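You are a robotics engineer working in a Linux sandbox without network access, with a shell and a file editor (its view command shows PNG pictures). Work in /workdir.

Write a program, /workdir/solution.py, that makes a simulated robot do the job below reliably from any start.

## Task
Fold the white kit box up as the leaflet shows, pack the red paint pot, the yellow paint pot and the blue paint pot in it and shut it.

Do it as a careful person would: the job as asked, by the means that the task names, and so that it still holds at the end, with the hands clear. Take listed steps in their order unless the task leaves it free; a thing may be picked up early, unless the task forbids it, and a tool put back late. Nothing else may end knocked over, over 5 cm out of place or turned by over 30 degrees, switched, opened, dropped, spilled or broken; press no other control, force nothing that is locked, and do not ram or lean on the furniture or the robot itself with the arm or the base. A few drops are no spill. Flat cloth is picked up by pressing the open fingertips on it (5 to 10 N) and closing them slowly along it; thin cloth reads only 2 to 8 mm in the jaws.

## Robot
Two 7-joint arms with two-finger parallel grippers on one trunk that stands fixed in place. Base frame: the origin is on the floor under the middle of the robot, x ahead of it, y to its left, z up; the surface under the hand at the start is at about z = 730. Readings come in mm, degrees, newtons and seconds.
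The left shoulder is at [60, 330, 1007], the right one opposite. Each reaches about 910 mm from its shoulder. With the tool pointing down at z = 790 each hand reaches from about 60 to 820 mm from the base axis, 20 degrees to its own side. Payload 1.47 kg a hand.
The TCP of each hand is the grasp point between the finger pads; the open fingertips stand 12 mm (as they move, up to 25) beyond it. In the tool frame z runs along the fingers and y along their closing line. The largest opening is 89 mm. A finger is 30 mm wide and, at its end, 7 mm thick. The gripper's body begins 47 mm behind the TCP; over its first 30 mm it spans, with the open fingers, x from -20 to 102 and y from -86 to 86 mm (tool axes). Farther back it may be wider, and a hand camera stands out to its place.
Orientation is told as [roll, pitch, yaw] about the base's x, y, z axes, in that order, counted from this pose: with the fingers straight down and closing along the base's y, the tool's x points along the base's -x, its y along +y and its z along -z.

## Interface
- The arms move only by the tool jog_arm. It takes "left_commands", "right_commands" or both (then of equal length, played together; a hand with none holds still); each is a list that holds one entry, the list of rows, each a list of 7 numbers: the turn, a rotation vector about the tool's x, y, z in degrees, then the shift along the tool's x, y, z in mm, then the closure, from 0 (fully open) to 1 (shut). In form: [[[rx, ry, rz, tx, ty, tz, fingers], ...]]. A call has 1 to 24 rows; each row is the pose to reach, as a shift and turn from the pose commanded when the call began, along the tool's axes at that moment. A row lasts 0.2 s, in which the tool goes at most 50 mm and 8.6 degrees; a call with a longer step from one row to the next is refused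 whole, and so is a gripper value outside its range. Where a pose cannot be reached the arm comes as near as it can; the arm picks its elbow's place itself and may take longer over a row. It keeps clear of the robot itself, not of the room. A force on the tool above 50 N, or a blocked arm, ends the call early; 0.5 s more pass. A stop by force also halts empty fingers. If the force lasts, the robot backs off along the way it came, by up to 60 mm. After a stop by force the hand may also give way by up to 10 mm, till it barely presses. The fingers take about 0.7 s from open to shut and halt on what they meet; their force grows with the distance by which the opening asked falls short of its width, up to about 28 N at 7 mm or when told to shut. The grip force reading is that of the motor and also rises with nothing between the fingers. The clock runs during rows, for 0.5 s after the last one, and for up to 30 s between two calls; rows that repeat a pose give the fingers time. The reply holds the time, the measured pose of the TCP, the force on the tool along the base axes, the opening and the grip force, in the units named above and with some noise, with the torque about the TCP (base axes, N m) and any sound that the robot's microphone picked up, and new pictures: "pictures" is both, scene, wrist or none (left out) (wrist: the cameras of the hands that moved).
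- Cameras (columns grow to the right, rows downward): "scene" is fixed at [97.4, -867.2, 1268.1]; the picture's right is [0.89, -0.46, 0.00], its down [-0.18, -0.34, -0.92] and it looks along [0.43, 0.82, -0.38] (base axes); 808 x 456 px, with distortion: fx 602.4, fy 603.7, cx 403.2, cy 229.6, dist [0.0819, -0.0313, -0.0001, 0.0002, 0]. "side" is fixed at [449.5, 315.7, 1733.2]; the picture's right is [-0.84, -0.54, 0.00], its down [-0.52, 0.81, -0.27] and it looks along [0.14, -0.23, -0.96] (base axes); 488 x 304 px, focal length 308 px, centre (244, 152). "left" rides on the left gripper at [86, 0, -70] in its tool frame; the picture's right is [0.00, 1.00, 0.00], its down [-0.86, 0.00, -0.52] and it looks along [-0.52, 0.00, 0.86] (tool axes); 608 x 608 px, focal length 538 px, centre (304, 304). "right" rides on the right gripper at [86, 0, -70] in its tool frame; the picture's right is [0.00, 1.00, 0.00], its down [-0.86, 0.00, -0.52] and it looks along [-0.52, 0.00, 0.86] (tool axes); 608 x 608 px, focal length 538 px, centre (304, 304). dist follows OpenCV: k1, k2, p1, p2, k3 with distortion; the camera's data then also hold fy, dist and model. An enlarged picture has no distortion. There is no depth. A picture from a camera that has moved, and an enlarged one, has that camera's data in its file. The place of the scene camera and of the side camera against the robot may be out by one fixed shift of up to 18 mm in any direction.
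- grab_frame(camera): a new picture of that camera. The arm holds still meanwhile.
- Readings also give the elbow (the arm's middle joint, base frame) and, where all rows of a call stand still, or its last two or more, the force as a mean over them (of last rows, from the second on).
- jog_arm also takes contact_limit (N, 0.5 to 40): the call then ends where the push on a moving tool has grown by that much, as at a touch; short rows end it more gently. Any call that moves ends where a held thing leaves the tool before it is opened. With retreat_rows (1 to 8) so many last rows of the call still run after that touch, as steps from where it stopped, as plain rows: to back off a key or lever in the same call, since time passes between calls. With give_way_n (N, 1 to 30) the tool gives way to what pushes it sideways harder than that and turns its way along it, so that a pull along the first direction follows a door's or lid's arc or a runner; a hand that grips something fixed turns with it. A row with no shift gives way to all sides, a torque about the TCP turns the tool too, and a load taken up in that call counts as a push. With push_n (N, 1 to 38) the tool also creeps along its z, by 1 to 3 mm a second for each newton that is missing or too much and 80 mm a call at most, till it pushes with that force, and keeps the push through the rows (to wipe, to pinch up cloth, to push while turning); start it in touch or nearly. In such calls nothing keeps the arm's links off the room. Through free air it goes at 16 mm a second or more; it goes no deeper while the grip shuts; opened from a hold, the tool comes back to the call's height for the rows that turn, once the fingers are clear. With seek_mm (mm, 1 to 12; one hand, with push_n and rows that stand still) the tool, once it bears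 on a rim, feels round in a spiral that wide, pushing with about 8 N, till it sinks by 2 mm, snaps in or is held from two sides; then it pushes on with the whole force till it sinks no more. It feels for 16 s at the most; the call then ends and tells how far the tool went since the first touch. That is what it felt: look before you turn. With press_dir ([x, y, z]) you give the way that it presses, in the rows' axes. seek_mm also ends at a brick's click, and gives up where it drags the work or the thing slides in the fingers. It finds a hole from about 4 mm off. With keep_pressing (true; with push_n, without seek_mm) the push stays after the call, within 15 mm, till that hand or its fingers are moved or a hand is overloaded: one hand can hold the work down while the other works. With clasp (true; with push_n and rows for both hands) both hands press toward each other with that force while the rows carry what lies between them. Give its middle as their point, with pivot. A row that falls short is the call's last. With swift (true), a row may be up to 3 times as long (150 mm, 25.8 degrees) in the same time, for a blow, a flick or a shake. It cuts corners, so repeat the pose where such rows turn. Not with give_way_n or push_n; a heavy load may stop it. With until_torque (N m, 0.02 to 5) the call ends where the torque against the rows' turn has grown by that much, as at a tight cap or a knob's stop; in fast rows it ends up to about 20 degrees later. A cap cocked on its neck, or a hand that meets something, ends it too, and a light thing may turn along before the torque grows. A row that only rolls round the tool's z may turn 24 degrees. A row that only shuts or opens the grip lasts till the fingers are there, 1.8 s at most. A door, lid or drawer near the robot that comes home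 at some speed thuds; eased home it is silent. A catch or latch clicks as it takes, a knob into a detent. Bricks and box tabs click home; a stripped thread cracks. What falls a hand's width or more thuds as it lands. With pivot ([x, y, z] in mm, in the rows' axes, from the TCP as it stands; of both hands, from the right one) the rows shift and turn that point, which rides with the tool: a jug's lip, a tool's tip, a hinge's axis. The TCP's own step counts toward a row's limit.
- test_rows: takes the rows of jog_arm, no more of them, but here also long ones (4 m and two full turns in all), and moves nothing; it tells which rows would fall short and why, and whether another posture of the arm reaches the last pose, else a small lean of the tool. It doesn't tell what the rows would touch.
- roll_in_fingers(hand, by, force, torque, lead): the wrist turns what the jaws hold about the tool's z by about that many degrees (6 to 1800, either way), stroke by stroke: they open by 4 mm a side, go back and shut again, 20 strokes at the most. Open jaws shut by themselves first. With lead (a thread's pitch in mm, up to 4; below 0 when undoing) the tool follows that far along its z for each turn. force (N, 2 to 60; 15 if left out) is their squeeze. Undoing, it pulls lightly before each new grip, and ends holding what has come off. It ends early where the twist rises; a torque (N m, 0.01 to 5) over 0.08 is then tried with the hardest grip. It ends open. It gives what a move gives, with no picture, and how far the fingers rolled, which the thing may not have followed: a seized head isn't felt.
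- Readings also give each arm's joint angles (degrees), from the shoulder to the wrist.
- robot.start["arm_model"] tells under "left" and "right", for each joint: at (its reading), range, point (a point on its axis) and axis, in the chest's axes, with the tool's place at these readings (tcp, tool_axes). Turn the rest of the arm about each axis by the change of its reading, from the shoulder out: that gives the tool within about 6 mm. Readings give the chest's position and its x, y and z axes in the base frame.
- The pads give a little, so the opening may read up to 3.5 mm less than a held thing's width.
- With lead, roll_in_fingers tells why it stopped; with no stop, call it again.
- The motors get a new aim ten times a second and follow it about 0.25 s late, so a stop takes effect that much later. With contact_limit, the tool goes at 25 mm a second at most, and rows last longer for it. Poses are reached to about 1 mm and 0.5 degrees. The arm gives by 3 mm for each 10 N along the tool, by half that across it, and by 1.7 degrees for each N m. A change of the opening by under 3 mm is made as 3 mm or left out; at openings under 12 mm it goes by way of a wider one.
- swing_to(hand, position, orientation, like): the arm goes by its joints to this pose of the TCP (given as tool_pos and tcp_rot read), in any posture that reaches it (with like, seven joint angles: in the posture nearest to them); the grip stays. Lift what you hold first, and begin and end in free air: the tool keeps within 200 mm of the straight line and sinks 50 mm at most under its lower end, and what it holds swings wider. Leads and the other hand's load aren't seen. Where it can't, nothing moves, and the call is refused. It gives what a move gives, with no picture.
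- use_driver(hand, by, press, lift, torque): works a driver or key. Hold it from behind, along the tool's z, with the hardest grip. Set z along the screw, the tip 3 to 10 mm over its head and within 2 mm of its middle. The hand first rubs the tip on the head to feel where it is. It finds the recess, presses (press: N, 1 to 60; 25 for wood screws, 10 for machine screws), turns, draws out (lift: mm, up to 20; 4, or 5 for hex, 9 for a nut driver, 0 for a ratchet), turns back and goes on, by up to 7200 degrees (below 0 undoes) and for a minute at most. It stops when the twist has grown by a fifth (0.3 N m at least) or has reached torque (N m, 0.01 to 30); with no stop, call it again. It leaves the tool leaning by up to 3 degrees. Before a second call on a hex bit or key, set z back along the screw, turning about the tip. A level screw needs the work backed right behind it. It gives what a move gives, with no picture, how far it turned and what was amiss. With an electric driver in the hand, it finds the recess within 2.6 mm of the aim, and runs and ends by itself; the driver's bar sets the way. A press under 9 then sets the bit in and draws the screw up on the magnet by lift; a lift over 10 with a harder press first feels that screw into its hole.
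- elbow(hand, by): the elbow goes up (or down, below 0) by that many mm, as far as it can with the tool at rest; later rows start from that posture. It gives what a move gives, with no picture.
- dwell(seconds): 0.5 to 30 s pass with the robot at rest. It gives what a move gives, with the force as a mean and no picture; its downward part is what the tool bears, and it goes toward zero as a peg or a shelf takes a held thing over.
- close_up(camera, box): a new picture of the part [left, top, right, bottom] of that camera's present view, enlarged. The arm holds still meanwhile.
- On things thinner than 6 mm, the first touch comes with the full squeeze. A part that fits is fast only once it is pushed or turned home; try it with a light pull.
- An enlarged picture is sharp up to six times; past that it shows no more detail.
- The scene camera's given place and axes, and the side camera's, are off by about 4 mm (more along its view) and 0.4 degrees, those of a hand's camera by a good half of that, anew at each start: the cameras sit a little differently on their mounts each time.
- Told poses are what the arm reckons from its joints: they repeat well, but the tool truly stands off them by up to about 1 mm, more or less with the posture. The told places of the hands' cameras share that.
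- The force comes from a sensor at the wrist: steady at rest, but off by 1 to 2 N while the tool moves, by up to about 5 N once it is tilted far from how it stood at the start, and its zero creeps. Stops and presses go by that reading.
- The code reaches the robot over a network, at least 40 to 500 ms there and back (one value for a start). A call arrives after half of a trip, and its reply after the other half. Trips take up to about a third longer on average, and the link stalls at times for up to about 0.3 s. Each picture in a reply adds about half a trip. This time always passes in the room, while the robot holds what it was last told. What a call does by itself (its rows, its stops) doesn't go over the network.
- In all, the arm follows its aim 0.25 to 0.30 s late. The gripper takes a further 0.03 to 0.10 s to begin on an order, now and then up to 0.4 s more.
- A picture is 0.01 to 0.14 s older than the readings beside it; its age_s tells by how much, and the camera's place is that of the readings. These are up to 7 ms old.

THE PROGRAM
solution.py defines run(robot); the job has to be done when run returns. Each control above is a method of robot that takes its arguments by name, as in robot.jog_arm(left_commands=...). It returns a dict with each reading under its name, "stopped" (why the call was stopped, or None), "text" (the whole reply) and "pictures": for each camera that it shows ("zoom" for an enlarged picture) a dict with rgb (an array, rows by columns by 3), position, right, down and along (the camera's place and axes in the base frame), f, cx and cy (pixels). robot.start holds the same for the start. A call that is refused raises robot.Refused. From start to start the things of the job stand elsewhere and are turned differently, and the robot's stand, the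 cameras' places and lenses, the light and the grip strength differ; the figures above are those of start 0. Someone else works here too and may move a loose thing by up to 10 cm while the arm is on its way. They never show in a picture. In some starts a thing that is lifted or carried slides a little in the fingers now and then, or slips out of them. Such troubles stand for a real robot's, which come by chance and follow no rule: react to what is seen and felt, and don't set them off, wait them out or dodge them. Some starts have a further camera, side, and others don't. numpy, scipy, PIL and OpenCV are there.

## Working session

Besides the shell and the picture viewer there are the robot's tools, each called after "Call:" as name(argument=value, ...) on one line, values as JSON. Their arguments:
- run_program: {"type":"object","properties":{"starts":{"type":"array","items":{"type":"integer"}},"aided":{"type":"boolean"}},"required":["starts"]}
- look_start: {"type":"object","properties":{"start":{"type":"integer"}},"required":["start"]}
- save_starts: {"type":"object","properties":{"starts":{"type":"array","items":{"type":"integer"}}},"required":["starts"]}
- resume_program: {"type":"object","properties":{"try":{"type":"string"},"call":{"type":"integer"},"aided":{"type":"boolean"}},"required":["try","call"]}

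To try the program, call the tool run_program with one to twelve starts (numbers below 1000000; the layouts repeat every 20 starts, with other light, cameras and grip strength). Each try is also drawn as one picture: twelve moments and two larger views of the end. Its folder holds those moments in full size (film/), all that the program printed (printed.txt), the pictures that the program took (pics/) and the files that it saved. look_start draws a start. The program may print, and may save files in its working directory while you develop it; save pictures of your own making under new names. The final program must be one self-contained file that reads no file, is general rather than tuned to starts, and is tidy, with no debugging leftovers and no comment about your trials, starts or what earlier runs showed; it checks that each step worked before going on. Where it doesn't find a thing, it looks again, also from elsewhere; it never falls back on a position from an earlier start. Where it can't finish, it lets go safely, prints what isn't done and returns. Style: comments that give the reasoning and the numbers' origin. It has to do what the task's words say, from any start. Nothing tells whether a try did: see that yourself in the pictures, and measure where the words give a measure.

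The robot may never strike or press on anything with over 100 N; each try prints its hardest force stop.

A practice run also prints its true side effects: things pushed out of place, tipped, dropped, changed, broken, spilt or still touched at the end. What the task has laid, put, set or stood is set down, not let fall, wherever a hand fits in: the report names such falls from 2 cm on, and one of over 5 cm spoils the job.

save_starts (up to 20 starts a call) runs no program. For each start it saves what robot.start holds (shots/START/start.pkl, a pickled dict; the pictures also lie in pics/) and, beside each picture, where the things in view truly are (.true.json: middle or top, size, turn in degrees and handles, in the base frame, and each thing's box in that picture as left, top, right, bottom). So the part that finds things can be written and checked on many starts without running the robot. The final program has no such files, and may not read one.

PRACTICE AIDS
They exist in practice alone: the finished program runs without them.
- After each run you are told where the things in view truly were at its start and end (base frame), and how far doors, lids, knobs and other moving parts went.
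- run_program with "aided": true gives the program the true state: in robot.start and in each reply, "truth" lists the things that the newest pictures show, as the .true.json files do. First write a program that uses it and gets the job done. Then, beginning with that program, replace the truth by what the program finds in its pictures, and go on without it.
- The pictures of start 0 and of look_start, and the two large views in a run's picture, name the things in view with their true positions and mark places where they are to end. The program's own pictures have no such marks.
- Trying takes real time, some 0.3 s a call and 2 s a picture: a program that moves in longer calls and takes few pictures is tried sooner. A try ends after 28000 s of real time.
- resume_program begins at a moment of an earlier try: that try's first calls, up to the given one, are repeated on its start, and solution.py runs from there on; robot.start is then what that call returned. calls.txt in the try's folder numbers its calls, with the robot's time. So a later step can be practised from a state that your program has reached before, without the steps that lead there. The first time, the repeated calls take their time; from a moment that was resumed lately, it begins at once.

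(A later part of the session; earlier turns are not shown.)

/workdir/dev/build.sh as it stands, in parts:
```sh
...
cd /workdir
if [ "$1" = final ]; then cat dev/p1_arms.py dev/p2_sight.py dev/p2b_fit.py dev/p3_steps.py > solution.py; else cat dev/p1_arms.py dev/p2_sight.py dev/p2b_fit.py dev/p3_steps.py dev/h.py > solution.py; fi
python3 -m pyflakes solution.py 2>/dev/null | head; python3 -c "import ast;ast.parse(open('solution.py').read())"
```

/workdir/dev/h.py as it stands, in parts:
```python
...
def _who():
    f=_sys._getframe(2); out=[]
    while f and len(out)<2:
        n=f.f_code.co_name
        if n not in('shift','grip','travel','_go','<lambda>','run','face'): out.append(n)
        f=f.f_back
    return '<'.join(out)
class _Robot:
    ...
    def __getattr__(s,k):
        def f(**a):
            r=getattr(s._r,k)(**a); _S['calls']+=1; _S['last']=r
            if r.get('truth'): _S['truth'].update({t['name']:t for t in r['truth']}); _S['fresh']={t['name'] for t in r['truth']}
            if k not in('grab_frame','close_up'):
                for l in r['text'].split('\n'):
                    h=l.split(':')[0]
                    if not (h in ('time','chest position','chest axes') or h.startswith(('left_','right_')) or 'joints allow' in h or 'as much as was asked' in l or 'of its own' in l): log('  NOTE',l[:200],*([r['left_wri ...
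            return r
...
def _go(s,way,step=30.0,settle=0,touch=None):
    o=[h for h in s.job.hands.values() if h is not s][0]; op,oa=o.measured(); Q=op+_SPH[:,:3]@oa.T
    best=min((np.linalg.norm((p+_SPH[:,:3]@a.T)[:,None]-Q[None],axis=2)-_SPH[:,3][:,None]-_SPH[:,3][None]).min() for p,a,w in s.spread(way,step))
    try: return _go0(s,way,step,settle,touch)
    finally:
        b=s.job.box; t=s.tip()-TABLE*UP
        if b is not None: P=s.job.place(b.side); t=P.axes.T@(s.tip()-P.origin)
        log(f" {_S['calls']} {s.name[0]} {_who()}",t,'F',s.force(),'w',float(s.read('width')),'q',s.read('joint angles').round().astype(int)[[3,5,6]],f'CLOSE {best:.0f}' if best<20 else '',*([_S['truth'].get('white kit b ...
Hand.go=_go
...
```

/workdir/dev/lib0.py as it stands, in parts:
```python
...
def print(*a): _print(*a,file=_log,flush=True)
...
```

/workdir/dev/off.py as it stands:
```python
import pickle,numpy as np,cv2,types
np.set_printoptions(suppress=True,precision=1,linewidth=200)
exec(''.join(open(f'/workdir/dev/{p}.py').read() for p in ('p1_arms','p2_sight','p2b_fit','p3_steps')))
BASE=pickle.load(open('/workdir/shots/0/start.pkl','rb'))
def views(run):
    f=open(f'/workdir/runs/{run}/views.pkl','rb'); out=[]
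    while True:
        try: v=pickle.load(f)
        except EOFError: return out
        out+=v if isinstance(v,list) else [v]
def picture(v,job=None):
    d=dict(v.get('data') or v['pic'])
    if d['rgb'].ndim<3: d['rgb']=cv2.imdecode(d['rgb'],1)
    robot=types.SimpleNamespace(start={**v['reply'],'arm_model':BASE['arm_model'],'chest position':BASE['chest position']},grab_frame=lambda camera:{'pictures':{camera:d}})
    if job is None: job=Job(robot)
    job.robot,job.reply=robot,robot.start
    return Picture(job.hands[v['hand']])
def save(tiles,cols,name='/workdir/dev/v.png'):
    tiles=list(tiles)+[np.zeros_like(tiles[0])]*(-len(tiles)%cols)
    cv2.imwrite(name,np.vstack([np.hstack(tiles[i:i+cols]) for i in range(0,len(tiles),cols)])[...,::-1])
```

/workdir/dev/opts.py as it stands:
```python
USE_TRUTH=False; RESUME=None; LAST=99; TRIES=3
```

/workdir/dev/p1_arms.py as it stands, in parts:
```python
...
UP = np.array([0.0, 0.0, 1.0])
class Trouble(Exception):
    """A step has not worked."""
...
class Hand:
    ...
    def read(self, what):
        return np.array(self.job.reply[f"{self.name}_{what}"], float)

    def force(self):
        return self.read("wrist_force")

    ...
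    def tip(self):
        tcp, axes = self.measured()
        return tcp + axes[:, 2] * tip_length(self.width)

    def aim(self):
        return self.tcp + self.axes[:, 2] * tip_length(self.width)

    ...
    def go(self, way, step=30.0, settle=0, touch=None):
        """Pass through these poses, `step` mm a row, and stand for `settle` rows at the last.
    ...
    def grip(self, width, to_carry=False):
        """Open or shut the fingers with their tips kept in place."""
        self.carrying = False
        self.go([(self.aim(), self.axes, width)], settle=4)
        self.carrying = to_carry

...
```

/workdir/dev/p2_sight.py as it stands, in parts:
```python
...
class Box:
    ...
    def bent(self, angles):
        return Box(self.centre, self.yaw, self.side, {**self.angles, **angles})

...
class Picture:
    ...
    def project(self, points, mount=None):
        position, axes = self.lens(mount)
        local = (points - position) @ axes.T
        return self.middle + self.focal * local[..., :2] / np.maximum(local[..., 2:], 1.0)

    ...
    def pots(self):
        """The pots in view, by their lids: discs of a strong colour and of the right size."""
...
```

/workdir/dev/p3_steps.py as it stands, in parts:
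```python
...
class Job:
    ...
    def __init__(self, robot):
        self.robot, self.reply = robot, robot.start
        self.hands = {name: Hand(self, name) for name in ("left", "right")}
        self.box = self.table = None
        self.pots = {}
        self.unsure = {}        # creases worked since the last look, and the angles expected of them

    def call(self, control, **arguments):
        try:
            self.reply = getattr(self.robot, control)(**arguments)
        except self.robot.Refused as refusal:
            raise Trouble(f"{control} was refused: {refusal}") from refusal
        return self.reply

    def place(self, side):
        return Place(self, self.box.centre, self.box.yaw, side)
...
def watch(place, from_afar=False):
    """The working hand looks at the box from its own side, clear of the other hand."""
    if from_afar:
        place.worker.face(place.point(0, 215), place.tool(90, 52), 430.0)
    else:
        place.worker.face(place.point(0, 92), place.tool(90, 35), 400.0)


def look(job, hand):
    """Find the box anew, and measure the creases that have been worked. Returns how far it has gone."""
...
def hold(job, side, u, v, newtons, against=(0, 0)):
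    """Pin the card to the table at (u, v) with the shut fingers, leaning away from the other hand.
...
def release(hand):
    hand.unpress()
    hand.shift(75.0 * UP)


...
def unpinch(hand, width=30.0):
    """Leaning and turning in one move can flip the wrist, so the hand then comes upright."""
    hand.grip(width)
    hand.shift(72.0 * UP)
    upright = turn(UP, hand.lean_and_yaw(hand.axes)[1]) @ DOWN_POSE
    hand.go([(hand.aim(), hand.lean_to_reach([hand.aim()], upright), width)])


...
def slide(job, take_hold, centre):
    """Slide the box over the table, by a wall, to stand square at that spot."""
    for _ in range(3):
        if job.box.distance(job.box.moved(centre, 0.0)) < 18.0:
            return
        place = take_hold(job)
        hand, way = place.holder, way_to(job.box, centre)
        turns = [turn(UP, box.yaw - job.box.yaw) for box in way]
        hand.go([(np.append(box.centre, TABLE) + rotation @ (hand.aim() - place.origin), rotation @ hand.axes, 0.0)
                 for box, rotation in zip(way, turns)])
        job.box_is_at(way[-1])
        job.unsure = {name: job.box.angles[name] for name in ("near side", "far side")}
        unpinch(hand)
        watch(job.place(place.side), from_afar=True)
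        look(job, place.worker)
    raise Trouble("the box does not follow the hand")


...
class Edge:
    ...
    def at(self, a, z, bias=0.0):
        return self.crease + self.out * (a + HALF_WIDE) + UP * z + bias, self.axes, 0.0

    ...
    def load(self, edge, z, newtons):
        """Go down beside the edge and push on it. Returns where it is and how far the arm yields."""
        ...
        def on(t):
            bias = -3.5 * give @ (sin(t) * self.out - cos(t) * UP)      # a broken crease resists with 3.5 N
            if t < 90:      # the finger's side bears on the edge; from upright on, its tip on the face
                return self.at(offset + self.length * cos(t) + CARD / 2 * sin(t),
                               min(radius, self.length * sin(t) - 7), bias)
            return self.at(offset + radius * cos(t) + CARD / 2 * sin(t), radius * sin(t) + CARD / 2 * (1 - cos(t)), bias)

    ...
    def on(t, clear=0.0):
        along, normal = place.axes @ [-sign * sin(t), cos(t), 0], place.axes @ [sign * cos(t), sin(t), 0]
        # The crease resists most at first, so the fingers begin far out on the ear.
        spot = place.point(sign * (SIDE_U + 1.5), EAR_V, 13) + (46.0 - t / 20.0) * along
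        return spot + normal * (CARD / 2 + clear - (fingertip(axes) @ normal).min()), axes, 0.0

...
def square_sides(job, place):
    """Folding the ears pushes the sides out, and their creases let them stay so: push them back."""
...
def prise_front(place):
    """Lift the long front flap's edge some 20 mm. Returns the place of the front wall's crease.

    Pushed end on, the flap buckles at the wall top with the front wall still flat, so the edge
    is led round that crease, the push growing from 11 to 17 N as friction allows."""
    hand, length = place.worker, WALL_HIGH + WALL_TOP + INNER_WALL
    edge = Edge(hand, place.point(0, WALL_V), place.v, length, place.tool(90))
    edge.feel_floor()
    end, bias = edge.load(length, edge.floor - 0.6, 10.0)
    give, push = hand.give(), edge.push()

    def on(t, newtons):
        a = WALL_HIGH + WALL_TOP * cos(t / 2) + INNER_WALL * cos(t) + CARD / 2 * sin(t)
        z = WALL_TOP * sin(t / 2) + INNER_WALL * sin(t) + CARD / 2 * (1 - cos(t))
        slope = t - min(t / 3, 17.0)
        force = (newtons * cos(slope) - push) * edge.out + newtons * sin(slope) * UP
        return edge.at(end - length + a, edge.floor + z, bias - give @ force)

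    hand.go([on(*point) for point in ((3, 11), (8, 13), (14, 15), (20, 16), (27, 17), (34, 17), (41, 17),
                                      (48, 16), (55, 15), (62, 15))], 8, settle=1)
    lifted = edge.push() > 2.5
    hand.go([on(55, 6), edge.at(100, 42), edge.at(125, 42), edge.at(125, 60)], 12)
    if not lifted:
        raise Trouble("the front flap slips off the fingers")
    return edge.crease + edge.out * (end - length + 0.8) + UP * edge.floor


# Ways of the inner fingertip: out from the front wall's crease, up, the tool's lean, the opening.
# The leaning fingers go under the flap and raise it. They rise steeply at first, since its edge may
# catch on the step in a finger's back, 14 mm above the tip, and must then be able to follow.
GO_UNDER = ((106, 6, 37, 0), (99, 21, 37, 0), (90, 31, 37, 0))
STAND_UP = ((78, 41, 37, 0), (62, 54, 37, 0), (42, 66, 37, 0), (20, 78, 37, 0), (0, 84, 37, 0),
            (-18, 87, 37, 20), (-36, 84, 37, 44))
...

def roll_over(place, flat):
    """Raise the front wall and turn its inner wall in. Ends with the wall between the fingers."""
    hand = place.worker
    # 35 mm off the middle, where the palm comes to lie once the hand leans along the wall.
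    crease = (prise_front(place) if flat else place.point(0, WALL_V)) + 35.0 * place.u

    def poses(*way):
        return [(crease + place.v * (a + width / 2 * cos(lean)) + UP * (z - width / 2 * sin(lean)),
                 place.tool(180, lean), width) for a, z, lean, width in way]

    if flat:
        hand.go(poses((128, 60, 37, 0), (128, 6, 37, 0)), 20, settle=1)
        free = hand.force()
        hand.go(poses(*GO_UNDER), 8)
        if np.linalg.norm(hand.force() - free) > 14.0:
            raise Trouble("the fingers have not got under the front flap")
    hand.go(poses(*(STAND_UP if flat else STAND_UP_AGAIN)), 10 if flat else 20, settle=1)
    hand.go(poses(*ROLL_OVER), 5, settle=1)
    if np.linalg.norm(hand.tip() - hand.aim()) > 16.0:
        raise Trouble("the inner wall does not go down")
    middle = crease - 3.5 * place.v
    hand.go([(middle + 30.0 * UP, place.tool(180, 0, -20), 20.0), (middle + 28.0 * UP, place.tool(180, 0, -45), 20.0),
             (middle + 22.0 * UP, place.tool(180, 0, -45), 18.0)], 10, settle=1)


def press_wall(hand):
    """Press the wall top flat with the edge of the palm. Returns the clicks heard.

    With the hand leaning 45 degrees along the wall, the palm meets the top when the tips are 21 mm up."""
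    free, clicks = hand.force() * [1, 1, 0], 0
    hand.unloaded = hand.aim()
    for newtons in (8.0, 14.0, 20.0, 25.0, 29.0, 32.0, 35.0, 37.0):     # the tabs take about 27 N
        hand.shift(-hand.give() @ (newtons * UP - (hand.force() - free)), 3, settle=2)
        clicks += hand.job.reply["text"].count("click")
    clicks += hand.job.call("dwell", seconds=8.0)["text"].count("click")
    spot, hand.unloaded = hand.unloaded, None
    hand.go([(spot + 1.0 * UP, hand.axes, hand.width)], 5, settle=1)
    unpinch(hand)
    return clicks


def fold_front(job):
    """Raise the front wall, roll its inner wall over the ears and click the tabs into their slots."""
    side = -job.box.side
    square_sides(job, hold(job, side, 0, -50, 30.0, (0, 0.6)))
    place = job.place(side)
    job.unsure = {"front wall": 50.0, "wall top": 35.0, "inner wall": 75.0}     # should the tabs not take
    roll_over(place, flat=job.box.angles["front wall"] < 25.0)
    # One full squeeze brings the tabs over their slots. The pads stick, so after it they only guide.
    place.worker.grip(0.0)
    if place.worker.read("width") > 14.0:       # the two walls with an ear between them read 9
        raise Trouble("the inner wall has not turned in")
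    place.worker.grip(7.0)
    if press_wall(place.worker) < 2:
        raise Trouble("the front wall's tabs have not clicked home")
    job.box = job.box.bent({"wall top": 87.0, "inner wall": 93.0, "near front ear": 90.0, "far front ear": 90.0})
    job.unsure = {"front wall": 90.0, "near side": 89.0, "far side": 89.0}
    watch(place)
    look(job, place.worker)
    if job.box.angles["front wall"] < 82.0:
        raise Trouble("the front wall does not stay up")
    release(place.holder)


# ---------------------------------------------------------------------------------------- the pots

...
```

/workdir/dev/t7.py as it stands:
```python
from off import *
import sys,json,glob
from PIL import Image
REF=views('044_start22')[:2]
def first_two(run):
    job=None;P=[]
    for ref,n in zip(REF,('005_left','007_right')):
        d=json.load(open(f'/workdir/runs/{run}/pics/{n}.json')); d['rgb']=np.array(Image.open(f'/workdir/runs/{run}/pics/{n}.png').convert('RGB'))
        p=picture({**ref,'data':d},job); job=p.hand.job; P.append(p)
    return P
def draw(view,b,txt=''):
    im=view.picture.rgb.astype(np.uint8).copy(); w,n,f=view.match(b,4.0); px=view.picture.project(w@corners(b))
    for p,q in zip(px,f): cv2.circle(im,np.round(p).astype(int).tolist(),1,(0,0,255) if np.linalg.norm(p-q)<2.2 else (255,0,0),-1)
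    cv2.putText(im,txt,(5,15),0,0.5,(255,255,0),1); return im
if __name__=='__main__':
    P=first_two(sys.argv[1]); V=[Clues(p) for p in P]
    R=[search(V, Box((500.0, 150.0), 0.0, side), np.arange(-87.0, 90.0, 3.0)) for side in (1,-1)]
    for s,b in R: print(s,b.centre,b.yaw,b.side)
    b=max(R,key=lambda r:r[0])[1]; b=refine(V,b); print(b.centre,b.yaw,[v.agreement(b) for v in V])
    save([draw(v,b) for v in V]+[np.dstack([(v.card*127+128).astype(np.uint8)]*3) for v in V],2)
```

```bash
cd /workdir && python3 - <<'E'
p='dev/p3_steps.py'
s=open(p).read()
def rep(a,b):
    global s
    assert s.count(a)==1,(s.count(a),a)
    s=s.replace(a,b)
rep('''        self.unsure = {}        # creases worked since the last look, and the angles expected of them
''','''        self.unsure = {}        # creases worked since the last look, and the angles expected of them
        self.clicks = 0         # heard since the front wall was last raised
''')
rep('''from refusal
        return self.reply
''','''from refusal
        self.clicks += self.reply["text"].count("click")
        return self.reply
''')
rep('''"""Lift the long front flap's edge some 20 mm.''','''"""Lift the long front flap, so that its edge stays 24 mm up.''')
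rep('''(48, 16), (55, 15), (62, 15))], 8, settle=1)''','''(48, 16), (55, 15), (62, 15), (69, 14))], 8, settle=1)''')
rep('''    hand.go([on(55, 6), edge.at(100, 42)''','''    hand.go([on(60, 6), edge.at(100, 42)''')
rep('''# The leaning fingers go under the flap and raise it. They rise steeply at first, since its edge may
# catch on the step in a finger's back, 14 mm above the tip, and must then be able to follow.
GO_UNDER = ((106, 6, 37, 0), (99, 21, 37, 0), (90, 31, 37, 0))
''','''# With the flap's edge on their back, the leaning fingers rise steeply: that bends the front wall's
# crease, where a level push would bend only the inner wall's.
LIFT = ((98, 20, 37, 0), (90, 31, 37, 0))
''')
rep('''def roll_over(place, flat):''','''def go_under(hand, poses):
    """Slip the fingers under the flap and begin to lift it.

    A step in a finger's back stands 14 mm above the tip and has to pass under the flap's edge, so
    the tip's lower corner keeps within 1 mm of the table."""
    for _ in range(3):
        hand.go(poses((128, 60, 37, 0), (128, 12, 37, 0)), 20, settle=2)
        free, low = hand.force(), 4.6 - (hand.tip() - hand.aim())[2]
        hand.go(poses((124, low, 37, 0), (104, low, 37, 0)), 6, settle=1)
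        hand.go(poses(*LIFT), 8, settle=2)
        if np.linalg.norm(hand.force() - free) < 4.0:           # a sliding edge pushes with 2 N, a caught one with 6
            return
        hand.go(poses((80, 39, 37, 0), (128, 30, 37, 0)), 10)   # bent farther, the edge stays higher
    raise Trouble("the fingers do not get under the front flap")


def roll_over(place, flat):''')
rep('''        hand.go(poses((128, 60, 37, 0), (128, 6, 37, 0)), 20, settle=1)
        free = hand.force()
        hand.go(poses(*GO_UNDER), 8)
        if np.linalg.norm(hand.force() - free) > 14.0:
            raise Trouble("the fingers have not got under the front flap")
''','''        go_under(hand, poses)
''')
rep('''    if np.linalg.norm(hand.tip() - hand.aim()) > 16.0:
        raise Trouble("the inner wall does not go down")''','''    if np.linalg.norm(hand.tip() - hand.aim()) > 16.0 or hand.read("width") > 38.0:     # a free wall leaves 30
        raise Trouble("the inner wall does not go down")''')
rep('''with the edge of the palm. Returns the clicks heard.
''','''with the edge of the palm.
''')
rep('''    free, clicks = hand.force() * [1, 1, 0], 0
''','''    free = hand.force() * [1, 1, 0]
''')
rep('''        clicks += hand.job.reply["text"].count("click")
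    clicks += hand.job.call("dwell", seconds=8.0)["text"].count("click")
''','''    hand.job.call("dwell", seconds=8.0)
''')
rep('''    unpinch(hand)
    return clicks
''','''    unpinch(hand)
''')
old=s[s.index('def fold_front(job):'):s.index('# ---------------------------------------------------------------------------------------- the pots')]
new='''def lock_front(job, side):
    """Raise the front wall, roll its inner wall over the ears and click the tabs into their slots."""
    square_sides(job, hold(job, side, 0, -50, 30.0, (0, 0.6)))
    place, job.clicks = job.place(side), 0
    job.unsure = {"front wall": 50.0, "wall top": 35.0, "inner wall": 75.0}     # should the tabs not take
    roll_over(place, flat=job.box.angles["front wall"] < 25.0)
    # One full squeeze brings the tabs over their slots. The pads stick, so after it they only guide.
    place.worker.grip(0.0)
    if place.worker.read("width") > 14.0:       # the two walls with an ear between them read 9
        raise Trouble("the inner wall has not turned in")
    place.worker.grip(7.0)
    release(place.holder)
    press_wall(place.worker)
    if job.clicks < 2:
        raise Trouble("the front wall's tabs have not clicked home")


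def fold_front(job):
    """Lock the front wall, unless both tabs have clicked already, and see that it stays up by itself."""
    side = -job.box.side
    if job.clicks < 2:
        lock_front(job, side)
    job.box = job.box.bent({"wall top": 87.0, "inner wall": 93.0, "near front ear": 90.0, "far front ear": 90.0})
    job.unsure = {"front wall": 90.0, "near side": 89.0, "far side": 89.0}
    place = job.place(side)
    watch(place)
    look(job, place.worker)
    if job.box.angles["front wall"] < 82.0:
        job.clicks = 0
        raise Trouble("the front wall does not stay up")


'''
s=s.replace(old,new)
open(p,'w').write(s)
p='dev/h.py'
s=open(p).read()
rep("or 'fold_front' in _who() else","or '_front' in _who() else")
rep("if not (h in ('time',","if not (h in ('stops so far','time',")
open(p,'w').write(s)
E
python3 - <<'E'
import pickle
f=open('/workdir/runs/048_start50/views.pkl','rb'); v=pickle.load(f); print(v['reply']['text'])
E
grep -h "NOTE" runs/04[48]_start*/log.txt | cut -c1-60 | sed 's/row [0-9]*/row N/' | sort | uniq -c | sort -rn | head; grep -n -E "LOOK|TROUBLE" runs/048_start50/log.txt | tail -14 | cut -c1-170
```

```text
time: 5.1
left_tool_pos: [530.7, 337.4, 1245.2]
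left_tcp_rot: [-0.2, 31.1, 90.0]
left_wrist_force: [-0.4, 0.0, 0.4]
left_mean force: [-0.45, 0.09, 1.14]
left_moment: [0.01, -0.05, 0.02]
left_width: 88.8
left_finger_force: 0.0
left_joint angles: [-1.4, 12.8, -21.9, 59.9, 37.6, 116.3, -98.6]
left_elbow: [171.7, 351.8, 1281.9]
right_tool_pos: [500.2, -200.2, 1179.9]
right_tcp_rot: [-0.1, 31.2, -90.1]
right_wrist_force: [0.0, 0.1, 0.0]
right_mean force: [0.05, 0.14, 0.02]
right_moment: [-0.06, -0.01, 0.03]
right_width: 88.8
right_finger_force: 0.1
right_joint angles: [26.9, -6.1, -24.6, 94.2, 28.6, 90.0, -87.1]
right_elbow: [84.0, -341.8, 1302.9]
left joints allow a turn about the tool's z of: [70.0, -280.0]
chest position: [-0.1, 0.0, 1007.0]
chest axes: [[1.0, 0.0, 0.0], [0.0, 1.0, 0.0], [0.0, 0.0, 1.0]]
    296   NOTE stops so far: 1, the hardest at 50 N
    119   NOTE stops so far: 3, the hardest at 50 N
     22   NOTE heard: click, click
     15   NOTE stops so far: 2, the hardest at 50 N
      8   NOTE stopped in row N (right hand): the held thing left th
      4   NOTE stopped in row N (left hand): the held thing left the
      4   NOTE stopped in row N (left hand): the force on the tool p
128:LOOK 145 (428.0,188.0,0.5) NS=77 FS=75 NBE=85 FBE=87 NFE=86 FFE=87 err [0.4 0.1] 0.1 FS:75 FFE:87 
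137:LOOK 154 (428.0,188.0,0.3) NS=77 FS=75 NBE=85 FBE=87 NFE=86 FFE=87 err [ 0.1 -0.3] 0.2 
141:LOOK 158 (428.0,188.0,0.3) NS=77 FS=75 NBE=85 FBE=87 NFE=86 FFE=87 err [ 0.1 -0.3] 0.3 
151:LOOK 168 (427.0,188.0,0.3) NS=86 FS=84 NBE=85 FBE=87 NFE=86 FFE=87 err [ 0.6 -0.3] 0.3 NS:86 FS:83 
182:TROUBLE the right arm stopped: stopped in row 1 (left hand): the force on the tool passed its limit at 50 N (the readings are from after the stop); the commanded pose
198:LOOK 204 NONE TRUE (427.0,187.0,-0.0) NS=89 FS=89 NBE=85 FBE=86 NFE=90 FFE=90 FW=90 WT=86 IW=93
201:LOOK 206 (427.0,187.0,-0.0) NS=89 FS=89 NBE=85 FBE=86 NFE=90 FFE=90 FW=90 WT=86 IW=93 err [ 0.  -0.1] 0.4 FW:88 WT:35 IW:75 BW:1 LID:0 LF:0 NS:88 NBE:85 NFE:86 NW:0 F
210:LOOK 211 (428.0,186.0,0.3) NS=89 FS=89 NBE=85 FBE=86 NFE=90 FFE=90 FW=90 WT=86 IW=93 err [-0.2  0. ] 0.1 
213:LOOK 213 (428.0,186.0,0.3) NS=89 FS=89 NBE=85 FBE=86 NFE=90 FFE=90 FW=90 WT=86 IW=93 err [ 0.2 -0.3] 0.1 
249:TROUBLE the front wall's tabs have not clicked home
259:LOOK 236 (427.0,186.0,0.3) NS=89 FS=89 NBE=85 FBE=86 NFE=90 FFE=90 FW=90 WT=86 IW=93 err [ 0.2 -1.3] 0.0 FW:90 WT:35 IW:75 MISFIT
266:LOOK 240 (427.0,185.0,-0.0) NS=89 FS=89 NBE=85 FBE=86 NFE=90 FFE=90 FW=90 WT=86 IW=93 err [ 0.6 -0.5] 0.3 
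267:LOOK 241 (427.0,185.0,-0.0) NS=89 FS=89 NBE=85 FBE=86 NFE=90 FFE=90 FW=90 WT=86 IW=93 err [ 0.5 -0.5] 0.3 
303:TROUBLE the front wall's tabs have not clicked home
```

```bash
cd /workdir && python3 - <<'E'
p='dev/p3_steps.py'
s=open(p).read()
a='''    place, job.clicks = job.place(side), 0
'''
assert a in s
s=s.replace(a,'''    place = job.place(side)
    if job.box.angles["front wall"] < 82.0:
        job.clicks = 0
''')
open(p,'w').write(s)
E
cd dev; cat > t9.py <<'E'
from t7 import *
def pic(run,n):
    d=json.load(open(f'/workdir/runs/{run}/pics/{n}.json')); d['rgb']=np.array(Image.open(f'/workdir/runs/{run}/pics/{n}.png').convert('RGB'))
    return picture({**REF[1 if 'right' in n else 0],'data':d})
if __name__=='__main__':
  T=[]
  for n,col in (('386_right','yellow'),('398_right','yellow'),('384_right','red'),('396_right','yellow')):
    p=pic('047_start42',n); c=p.pots().get(col,np.array([400,-130,730.])); q=p.project(c+15*UP); print(c,p.position)
    x0,y0=np.clip((q-110).astype(int),0,388); im=cv2.resize(p.rgb.astype(np.uint8)[y0:y0+220,x0:x0+220],None,fx=2.5,fy=2.5,interpolation=cv2.INTER_CUBIC); T.append(im)
  save(T,2)
E
python3 t9.py; python3 -c "
import json,glob
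print([t for t in json.load(open(glob.glob('/workdir/shots/2/pics/*side.true.json')[0])) if 'pot' in t['name']][0])"
```

```text
[ 353.9 -164.5  730. ] [ 270.  -182.4  908.9]
[ 371.  -245.4  730. ] [ 284.  -253.   908.3]
[479.8  60.6 730. ] [390.8  56.3 909. ]
[ 370.5 -243.8  730. ] [ 268.6 -182.6  908.3]Traceback (most recent call last):
  File "<string>", line 3, in <module>
    print([t for t in json.load(open(glob.glob('/workdir/shots/2/pics/*side.true.json')[0])) if 'pot' in t['name']][0])
                                                                                                         ~^^^^^^^^
TypeError: string indices must be integers, not 'str'
```

View /workdir/dev/v.png

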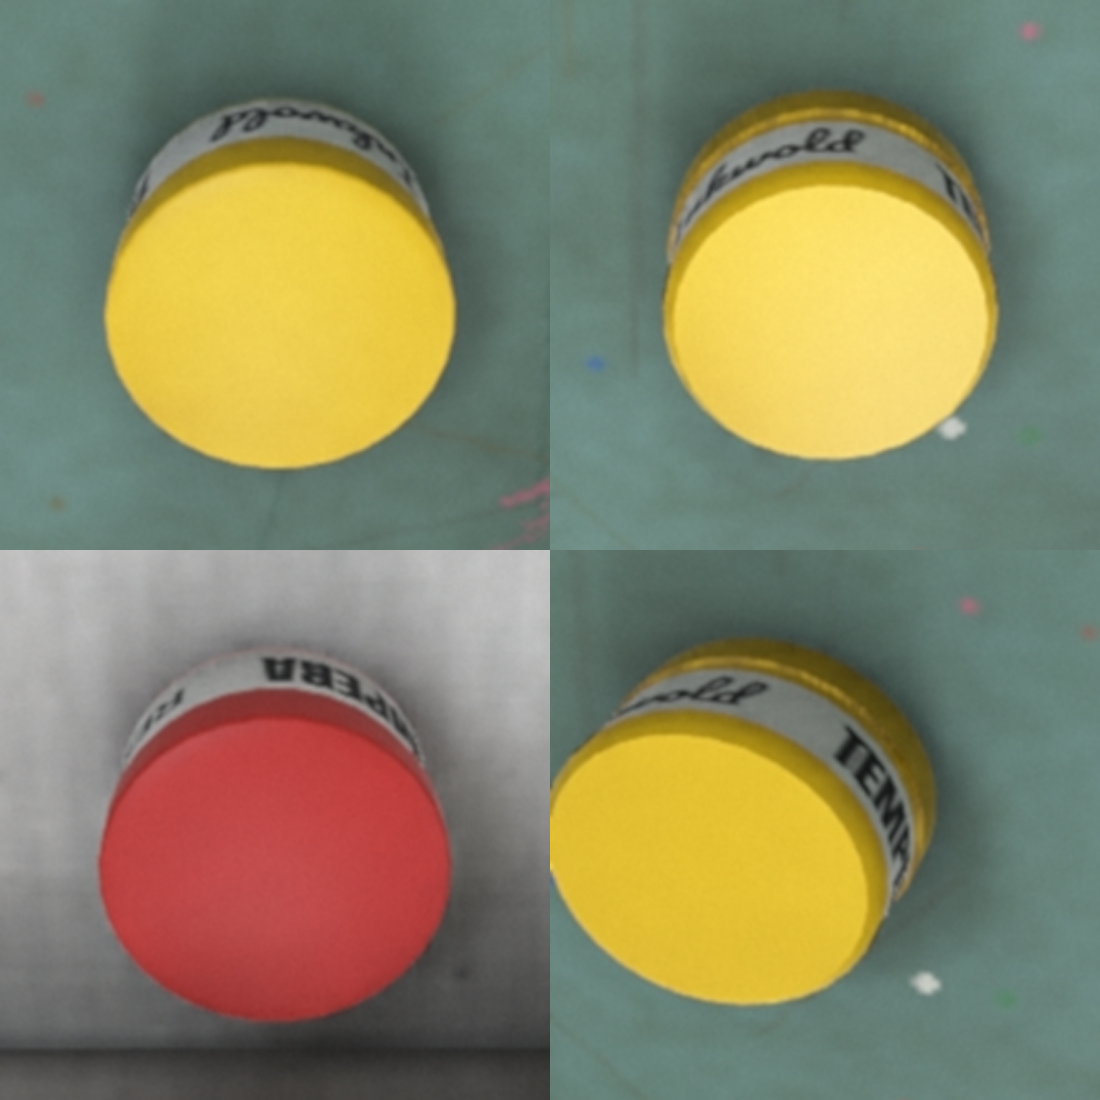

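```bash
cd /workdir; cat dev/build.sh; cat dev/opts.py; wc -l dev/p*.py dev/h.py; cat dev/p1_arms.py
```

```text
#!/bin/bash
# build.sh [final]
cd /workdir
if [ "$1" = final ]; then cat dev/p1_arms.py dev/p2_sight.py dev/p2b_fit.py dev/p3_steps.py > solution.py; else cat dev/p1_arms.py dev/p2_sight.py dev/p2b_fit.py dev/p3_steps.py dev/h.py > solution.py; fi
python3 -m pyflakes solution.py 2>/dev/null | head; python3 -c "import ast;ast.parse(open('solution.py').read())"
USE_TRUTH=False; RESUME=None; LAST=99; TRIES=3
  246 dev/p1_arms.py
  213 dev/p2_sight.py
  205 dev/p2b_fit.py
  885 dev/p3_steps.py
  100 dev/h.py
 1649 total
"""Fold the white kit box as its leaflet shows, pack the three paint pots and shut it.

Lengths are in mm, angles in degrees, forces in N.

The blank lies flat, so no flap can be gripped at first. One hand therefore pins the card to the
table while the other prises a flap up by its cut edge. A crease keeps only a little over half of
what it is bent by, so each is bent well past the angle at which it is to stay. The hand cameras
fit a jointed model of the box before and after every step: that finds a box which has been moved,
and shows whether the step has worked.
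"""
import re

import cv2
import numpy as np
from scipy.spatial.transform import Rotation

TABLE = 730.0                                   # height of the table top, as the task gives it
UP = np.array([0.0, 0.0, 1.0])


class Trouble(Exception):
    """A step has not worked."""


def turn(axis, degrees):
    axis = np.asarray(axis, float)
    return Rotation.from_rotvec(axis / np.linalg.norm(axis) * np.radians(degrees)).as_matrix()


def cos(degrees):
    return np.cos(np.radians(degrees))


def sin(degrees):
    return np.sin(np.radians(degrees))


# --------------------------------------------------------------------------------------- the arms

DOWN_POSE = np.diag([-1.0, 1.0, -1.0])          # the tool's axes at roll, pitch and yaw 0
OPENING = 88.9                                  # what the open fingers read
HALF_WIDE, HALF_THICK = 15.3, 6.0               # the two shut fingertips together, along tool x and y
TCP_TO_WRIST = 247.0                            # from the arm model, as are the next two
WRIST_OFFSET, WRIST_REACH = 76.0, 625.0         # the reach stops some 15 mm short of a straight arm
LENS = np.array([86.0, 0.0, -70.0])             # a hand camera's place and line of sight, in tool axes
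SIGHT = np.array([-0.5174, 0.0, 0.8557])
SIGHT_SLANT = 31.2                              # the angle between that line and the fingers
# Fitted to how far the tool yields when it presses on the table (N mm per radian).
JOINT_SPRINGS = 1e3 * np.array([2500.0, 1200.0, 750.0, 750.0, 2500.0, 2500.0, 2500.0])


def tip_length(width):
    """How far the fingertips stand beyond the TCP: they swing on links 55 mm long."""
    return np.sqrt(55.0 ** 2 - (width / 2 - 9.3) ** 2) - 29.7


class Hand:
    """One arm. A pose is (the middle between the fingertips, the tool's axes, the opening)."""

    def __init__(self, job, name):
        self.job, self.name = job, name
        self.side = 1 if name == "left" else -1
        self.shoulder = np.array([60.0, 330.0 * self.side, 1007.0])
        self.model = job.robot.start["arm_model"][name]
        self.width = float(np.clip(self.read("width"), 0.0, OPENING))
        self.mount = np.zeros(6)                # the camera's error on its mount: shift, turn
        self.unloaded = None                    # while it presses: where it would just hover
        self.carrying, self.pot = False, None    # whether its grip is meant to last, and on which pot
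        self.sync()

    def read(self, what):
        return np.array(self.job.reply[f"{self.name}_{what}"], float)

    def force(self):
        return self.read("wrist_force")

    def measured(self):
        rotation = Rotation.from_euler("xyz", self.read("tcp_rot"), degrees=True).as_matrix()
        return self.read("tool_pos"), rotation @ DOWN_POSE

    def sync(self):
        """Rows count from the commanded pose; after a stop that is the measured one."""
        self.tcp, self.axes = self.measured()

    def tip(self):
        tcp, axes = self.measured()
        return tcp + axes[:, 2] * tip_length(self.width)

    def aim(self):
        return self.tcp + self.axes[:, 2] * tip_length(self.width)

    def links(self):
        """A point on each joint's axis, the axes' directions and the tip, from the arm model."""
        rotation, offset, points, directions = np.eye(3), np.zeros(3), [], []
        for point, axis, at, now in zip(self.model["point"], self.model["axis"], self.model["at"],
                                        self.read("joint angles")):
            points.append(rotation @ point + offset)
            directions.append(rotation @ axis)
            step = turn(directions[-1], now - at)
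            rotation, offset = step @ rotation, step @ (offset - points[-1]) + points[-1]
        tip = rotation @ (self.model["tcp"] + np.array(self.model["tool_axes"][2]) * tip_length(self.width))
        chest = np.array(self.job.robot.start["chest position"])
        return np.array(points) + chest, np.array(directions), tip + offset + chest

    def give(self):
        """How far the tip yields to a force (mm per N, base axes): joints and tool are springs."""
        points, directions, tip = self.links()
        levers = np.cross(directions, tip - points)
        return levers.T @ (levers / JOINT_SPRINGS[:, None]) + self.axes @ np.diag([0.17, 0.17, 0.3]) @ self.axes.T

    def lean_and_yaw(self, axes):
        """Split an orientation, counting the yaw the way round that the last joint can turn."""
        across = np.cross(-UP, axes[:, 2])
        lean = across / np.sinc(np.arccos(np.clip(-axes[2, 2], -1.0, 1.0)) / np.pi)
        upright = Rotation.from_rotvec(-lean).as_matrix() @ axes
        yaw = np.degrees(np.arctan2(-upright[0, 1], upright[1, 1]))
        return lean, self.side * ((self.side * yaw + 30.0) % 360.0 - 30.0)

    def spread(self, way, step):
        """One pose for each row: at most `step` apart, and 7.4 degrees, so a call turns under 180."""
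        rows, tcp, width = [], self.tcp, self.width
        lean, yaw = self.lean_and_yaw(self.axes)
        for tip, axes, to_width in way:
            to_tcp = tip - axes[:, 2] * tip_length(to_width)
            to_lean, to_yaw = self.lean_and_yaw(axes)
            angle = np.degrees(np.linalg.norm(to_lean - lean)) + abs(to_yaw - yaw)
            count = max(1, int(np.ceil(max(np.linalg.norm(to_tcp - tcp) / step, angle / 7.4))))
            for share in np.arange(1, count + 1) / count:
                rotation = Rotation.from_rotvec(lean + share * (to_lean - lean)).as_matrix()
                rows.append((tcp + share * (to_tcp - tcp),
                             rotation @ turn(UP, yaw + share * (to_yaw - yaw)) @ DOWN_POSE,
                             width + share * (to_width - width)))
            tcp, lean, yaw, width = to_tcp, to_lean, to_yaw, to_width
        return rows

    def go(self, way, step=30.0, settle=0, touch=None):
        """Pass through these poses, `step` mm a row, and stand for `settle` rows at the last.

        With `touch` (N) the move ends at a contact and returns True. Any stop slackens both arms,
        so that is of no use while the other hand presses."""
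        poses = self.spread(way, step)
        poses += poses[-1:] * settle
        while poses:
            part, poses = poses[:24], poses[24:]
            rows = [[*np.degrees(Rotation.from_matrix(self.axes.T @ axes).as_rotvec()).tolist(),
                     *(self.axes.T @ (tcp - self.tcp)).tolist(), float(np.clip(1 - width / OPENING, 0, 1))]
                    for tcp, axes, width in part]
            limit = {"contact_limit": touch} if touch else {}
            reply = self.job.call("jog_arm", **{f"{self.name}_commands": [rows]}, pictures="none", **limit)
            self.tcp, self.axes, self.width = part[-1]
            if reply["stopped"]:
                other = self.job.hands["right" if self.side > 0 else "left"]
                pressing = other.aim(), other.axes, other.width
                self.sync()
                other.sync()
                if "left the tool" not in reply["stopped"]:
                    if touch:
                        return True
                    raise Trouble(f"the {self.name} arm stopped: {reply['stopped']}")
                if self.carrying:
                    raise Trouble(f"what the {self.name} hand held has slipped from it")
                # Card that springs away from half-open fingers counts as lost too: that is no harm.
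                if other.unloaded is not None:
                    other.go([pressing], 8.0, settle=1)
                rest = part[int(re.search(r"row (\d+)", reply["stopped"])[1]) - 1:] + poses
                self.width = rest[0][2]
                poses = self.spread([(tcp + axes[:, 2] * tip_length(width), axes, width) for tcp, axes, width in rest], step)
            elif "out of reach" in reply["text"]:
                self.sync()
                raise Trouble(f"the {self.name} hand cannot reach its place")
        return False

    def shift(self, by, step=30.0, **options):
        return self.go([(self.aim() + by, self.axes, self.width)], step, **options)

    def grip(self, width, to_carry=False):
        """Open or shut the fingers with their tips kept in place."""
        self.carrying = False
        self.go([(self.aim(), self.axes, width)], settle=4)
        self.carrying = to_carry

    def travel(self, tip, axes, width, settle=0):
        """Go to a pose in free air, first rising over the box's walls."""
        here = self.aim()
        rise = [(here + (TABLE + 95.0 - here[2]) * UP, self.axes, self.width)] if here[2] < TABLE + 85.0 else []
        self.go(rise + [(tip, axes, width)], 45.0, settle)

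    def lean_to_reach(self, points, axes, wrist=(0.0, 0.0, -TCP_TO_WRIST - 24.5)):
        """Lean the tool toward its shoulder until the wrist is within reach at all these points."""
        for lean in np.arange(0.0, 41.0, 2.0):
            leant = turn(np.cross(UP, self.shoulder - points[0]), lean) @ axes
            arms = np.array(points) + leant @ wrist - self.shoulder
            along = arms @ leant[:, 2]
            if np.hypot(np.sqrt((arms ** 2).sum(1) - along ** 2) - WRIST_OFFSET, along).max() < WRIST_REACH:
                break
        return leant

    def face(self, target, axes, distance):
        """Aim the camera at a point from that distance, with the fingers open and out of the picture."""
        tcp = -distance * SIGHT - LENS
        axes = self.lean_to_reach([target], axes, tcp - [0.0, 0.0, TCP_TO_WRIST])
        tip = target + axes @ (tcp + [0.0, 0.0, tip_length(OPENING)])
        if np.linalg.norm(tip - self.aim()) > 25.0 or not np.allclose(axes, self.axes, atol=0.1):
            self.travel(tip, axes, OPENING, settle=2)

    def press(self, wanted):
        """From 4 mm over the card, press until the tool feels this force."""
        free = self.force()
        self.unloaded = self.aim()
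        self.shift(-6.5 * UP, 3.5, settle=1)
        for _ in range(7):
            felt = self.force() - free
            missing = wanted - felt
            if abs(missing[2]) < 0.12 * wanted[2] + 0.8 and np.hypot(*missing[:2]) < 2.5:
                return
            self.shift(-self.give() @ missing if felt[2] > 1.5 else -2.5 * UP, 5.0, settle=1)
        if (self.force() - free)[2] < 0.7 * wanted[2]:
            raise Trouble("the card gives way under the holding hand")

    def unpress(self):
        """Take the load off the way it was put on, so that the fingers do not drag the card."""
        if self.unloaded is not None:
            spot, self.unloaded = self.unloaded, None
            self.go([(spot, self.axes, self.width), (spot + 8.0 * UP, self.axes, self.width)], 5.0)


class Place:
    """Axes on the table: u points away from the robot, v toward the working hand's side, z up.

    For the right hand they are mirrored, so one description of a move serves either hand."""

    def __init__(self, job, centre, yaw, side):
        self.origin, self.side = np.array([centre[0], centre[1], TABLE]), side
        self.axes = turn(UP, yaw) @ np.diag([1.0, side, 1.0])
        self.u, self.v = self.axes[:, 0], self.axes[:, 1]
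        self.worker, self.holder = (job.hands[name] for name in ("left", "right")[::side])

    def point(self, u, v, z=0.0):
        return self.origin + self.axes @ np.array([u, v, z], float)

    def tool(self, yaw, lean_v=0.0, lean_u=0.0):
        """Yaw 0 has the camera toward the robot, 90 toward -v; leans tip the wrist toward +v and +u."""
        rotation = turn([0, 1, 0], lean_u) @ turn([1, 0, 0], -lean_v) @ turn(UP, yaw)
        return self.axes @ rotation @ DOWN_POSE @ np.diag([1.0, self.side, 1.0])
```

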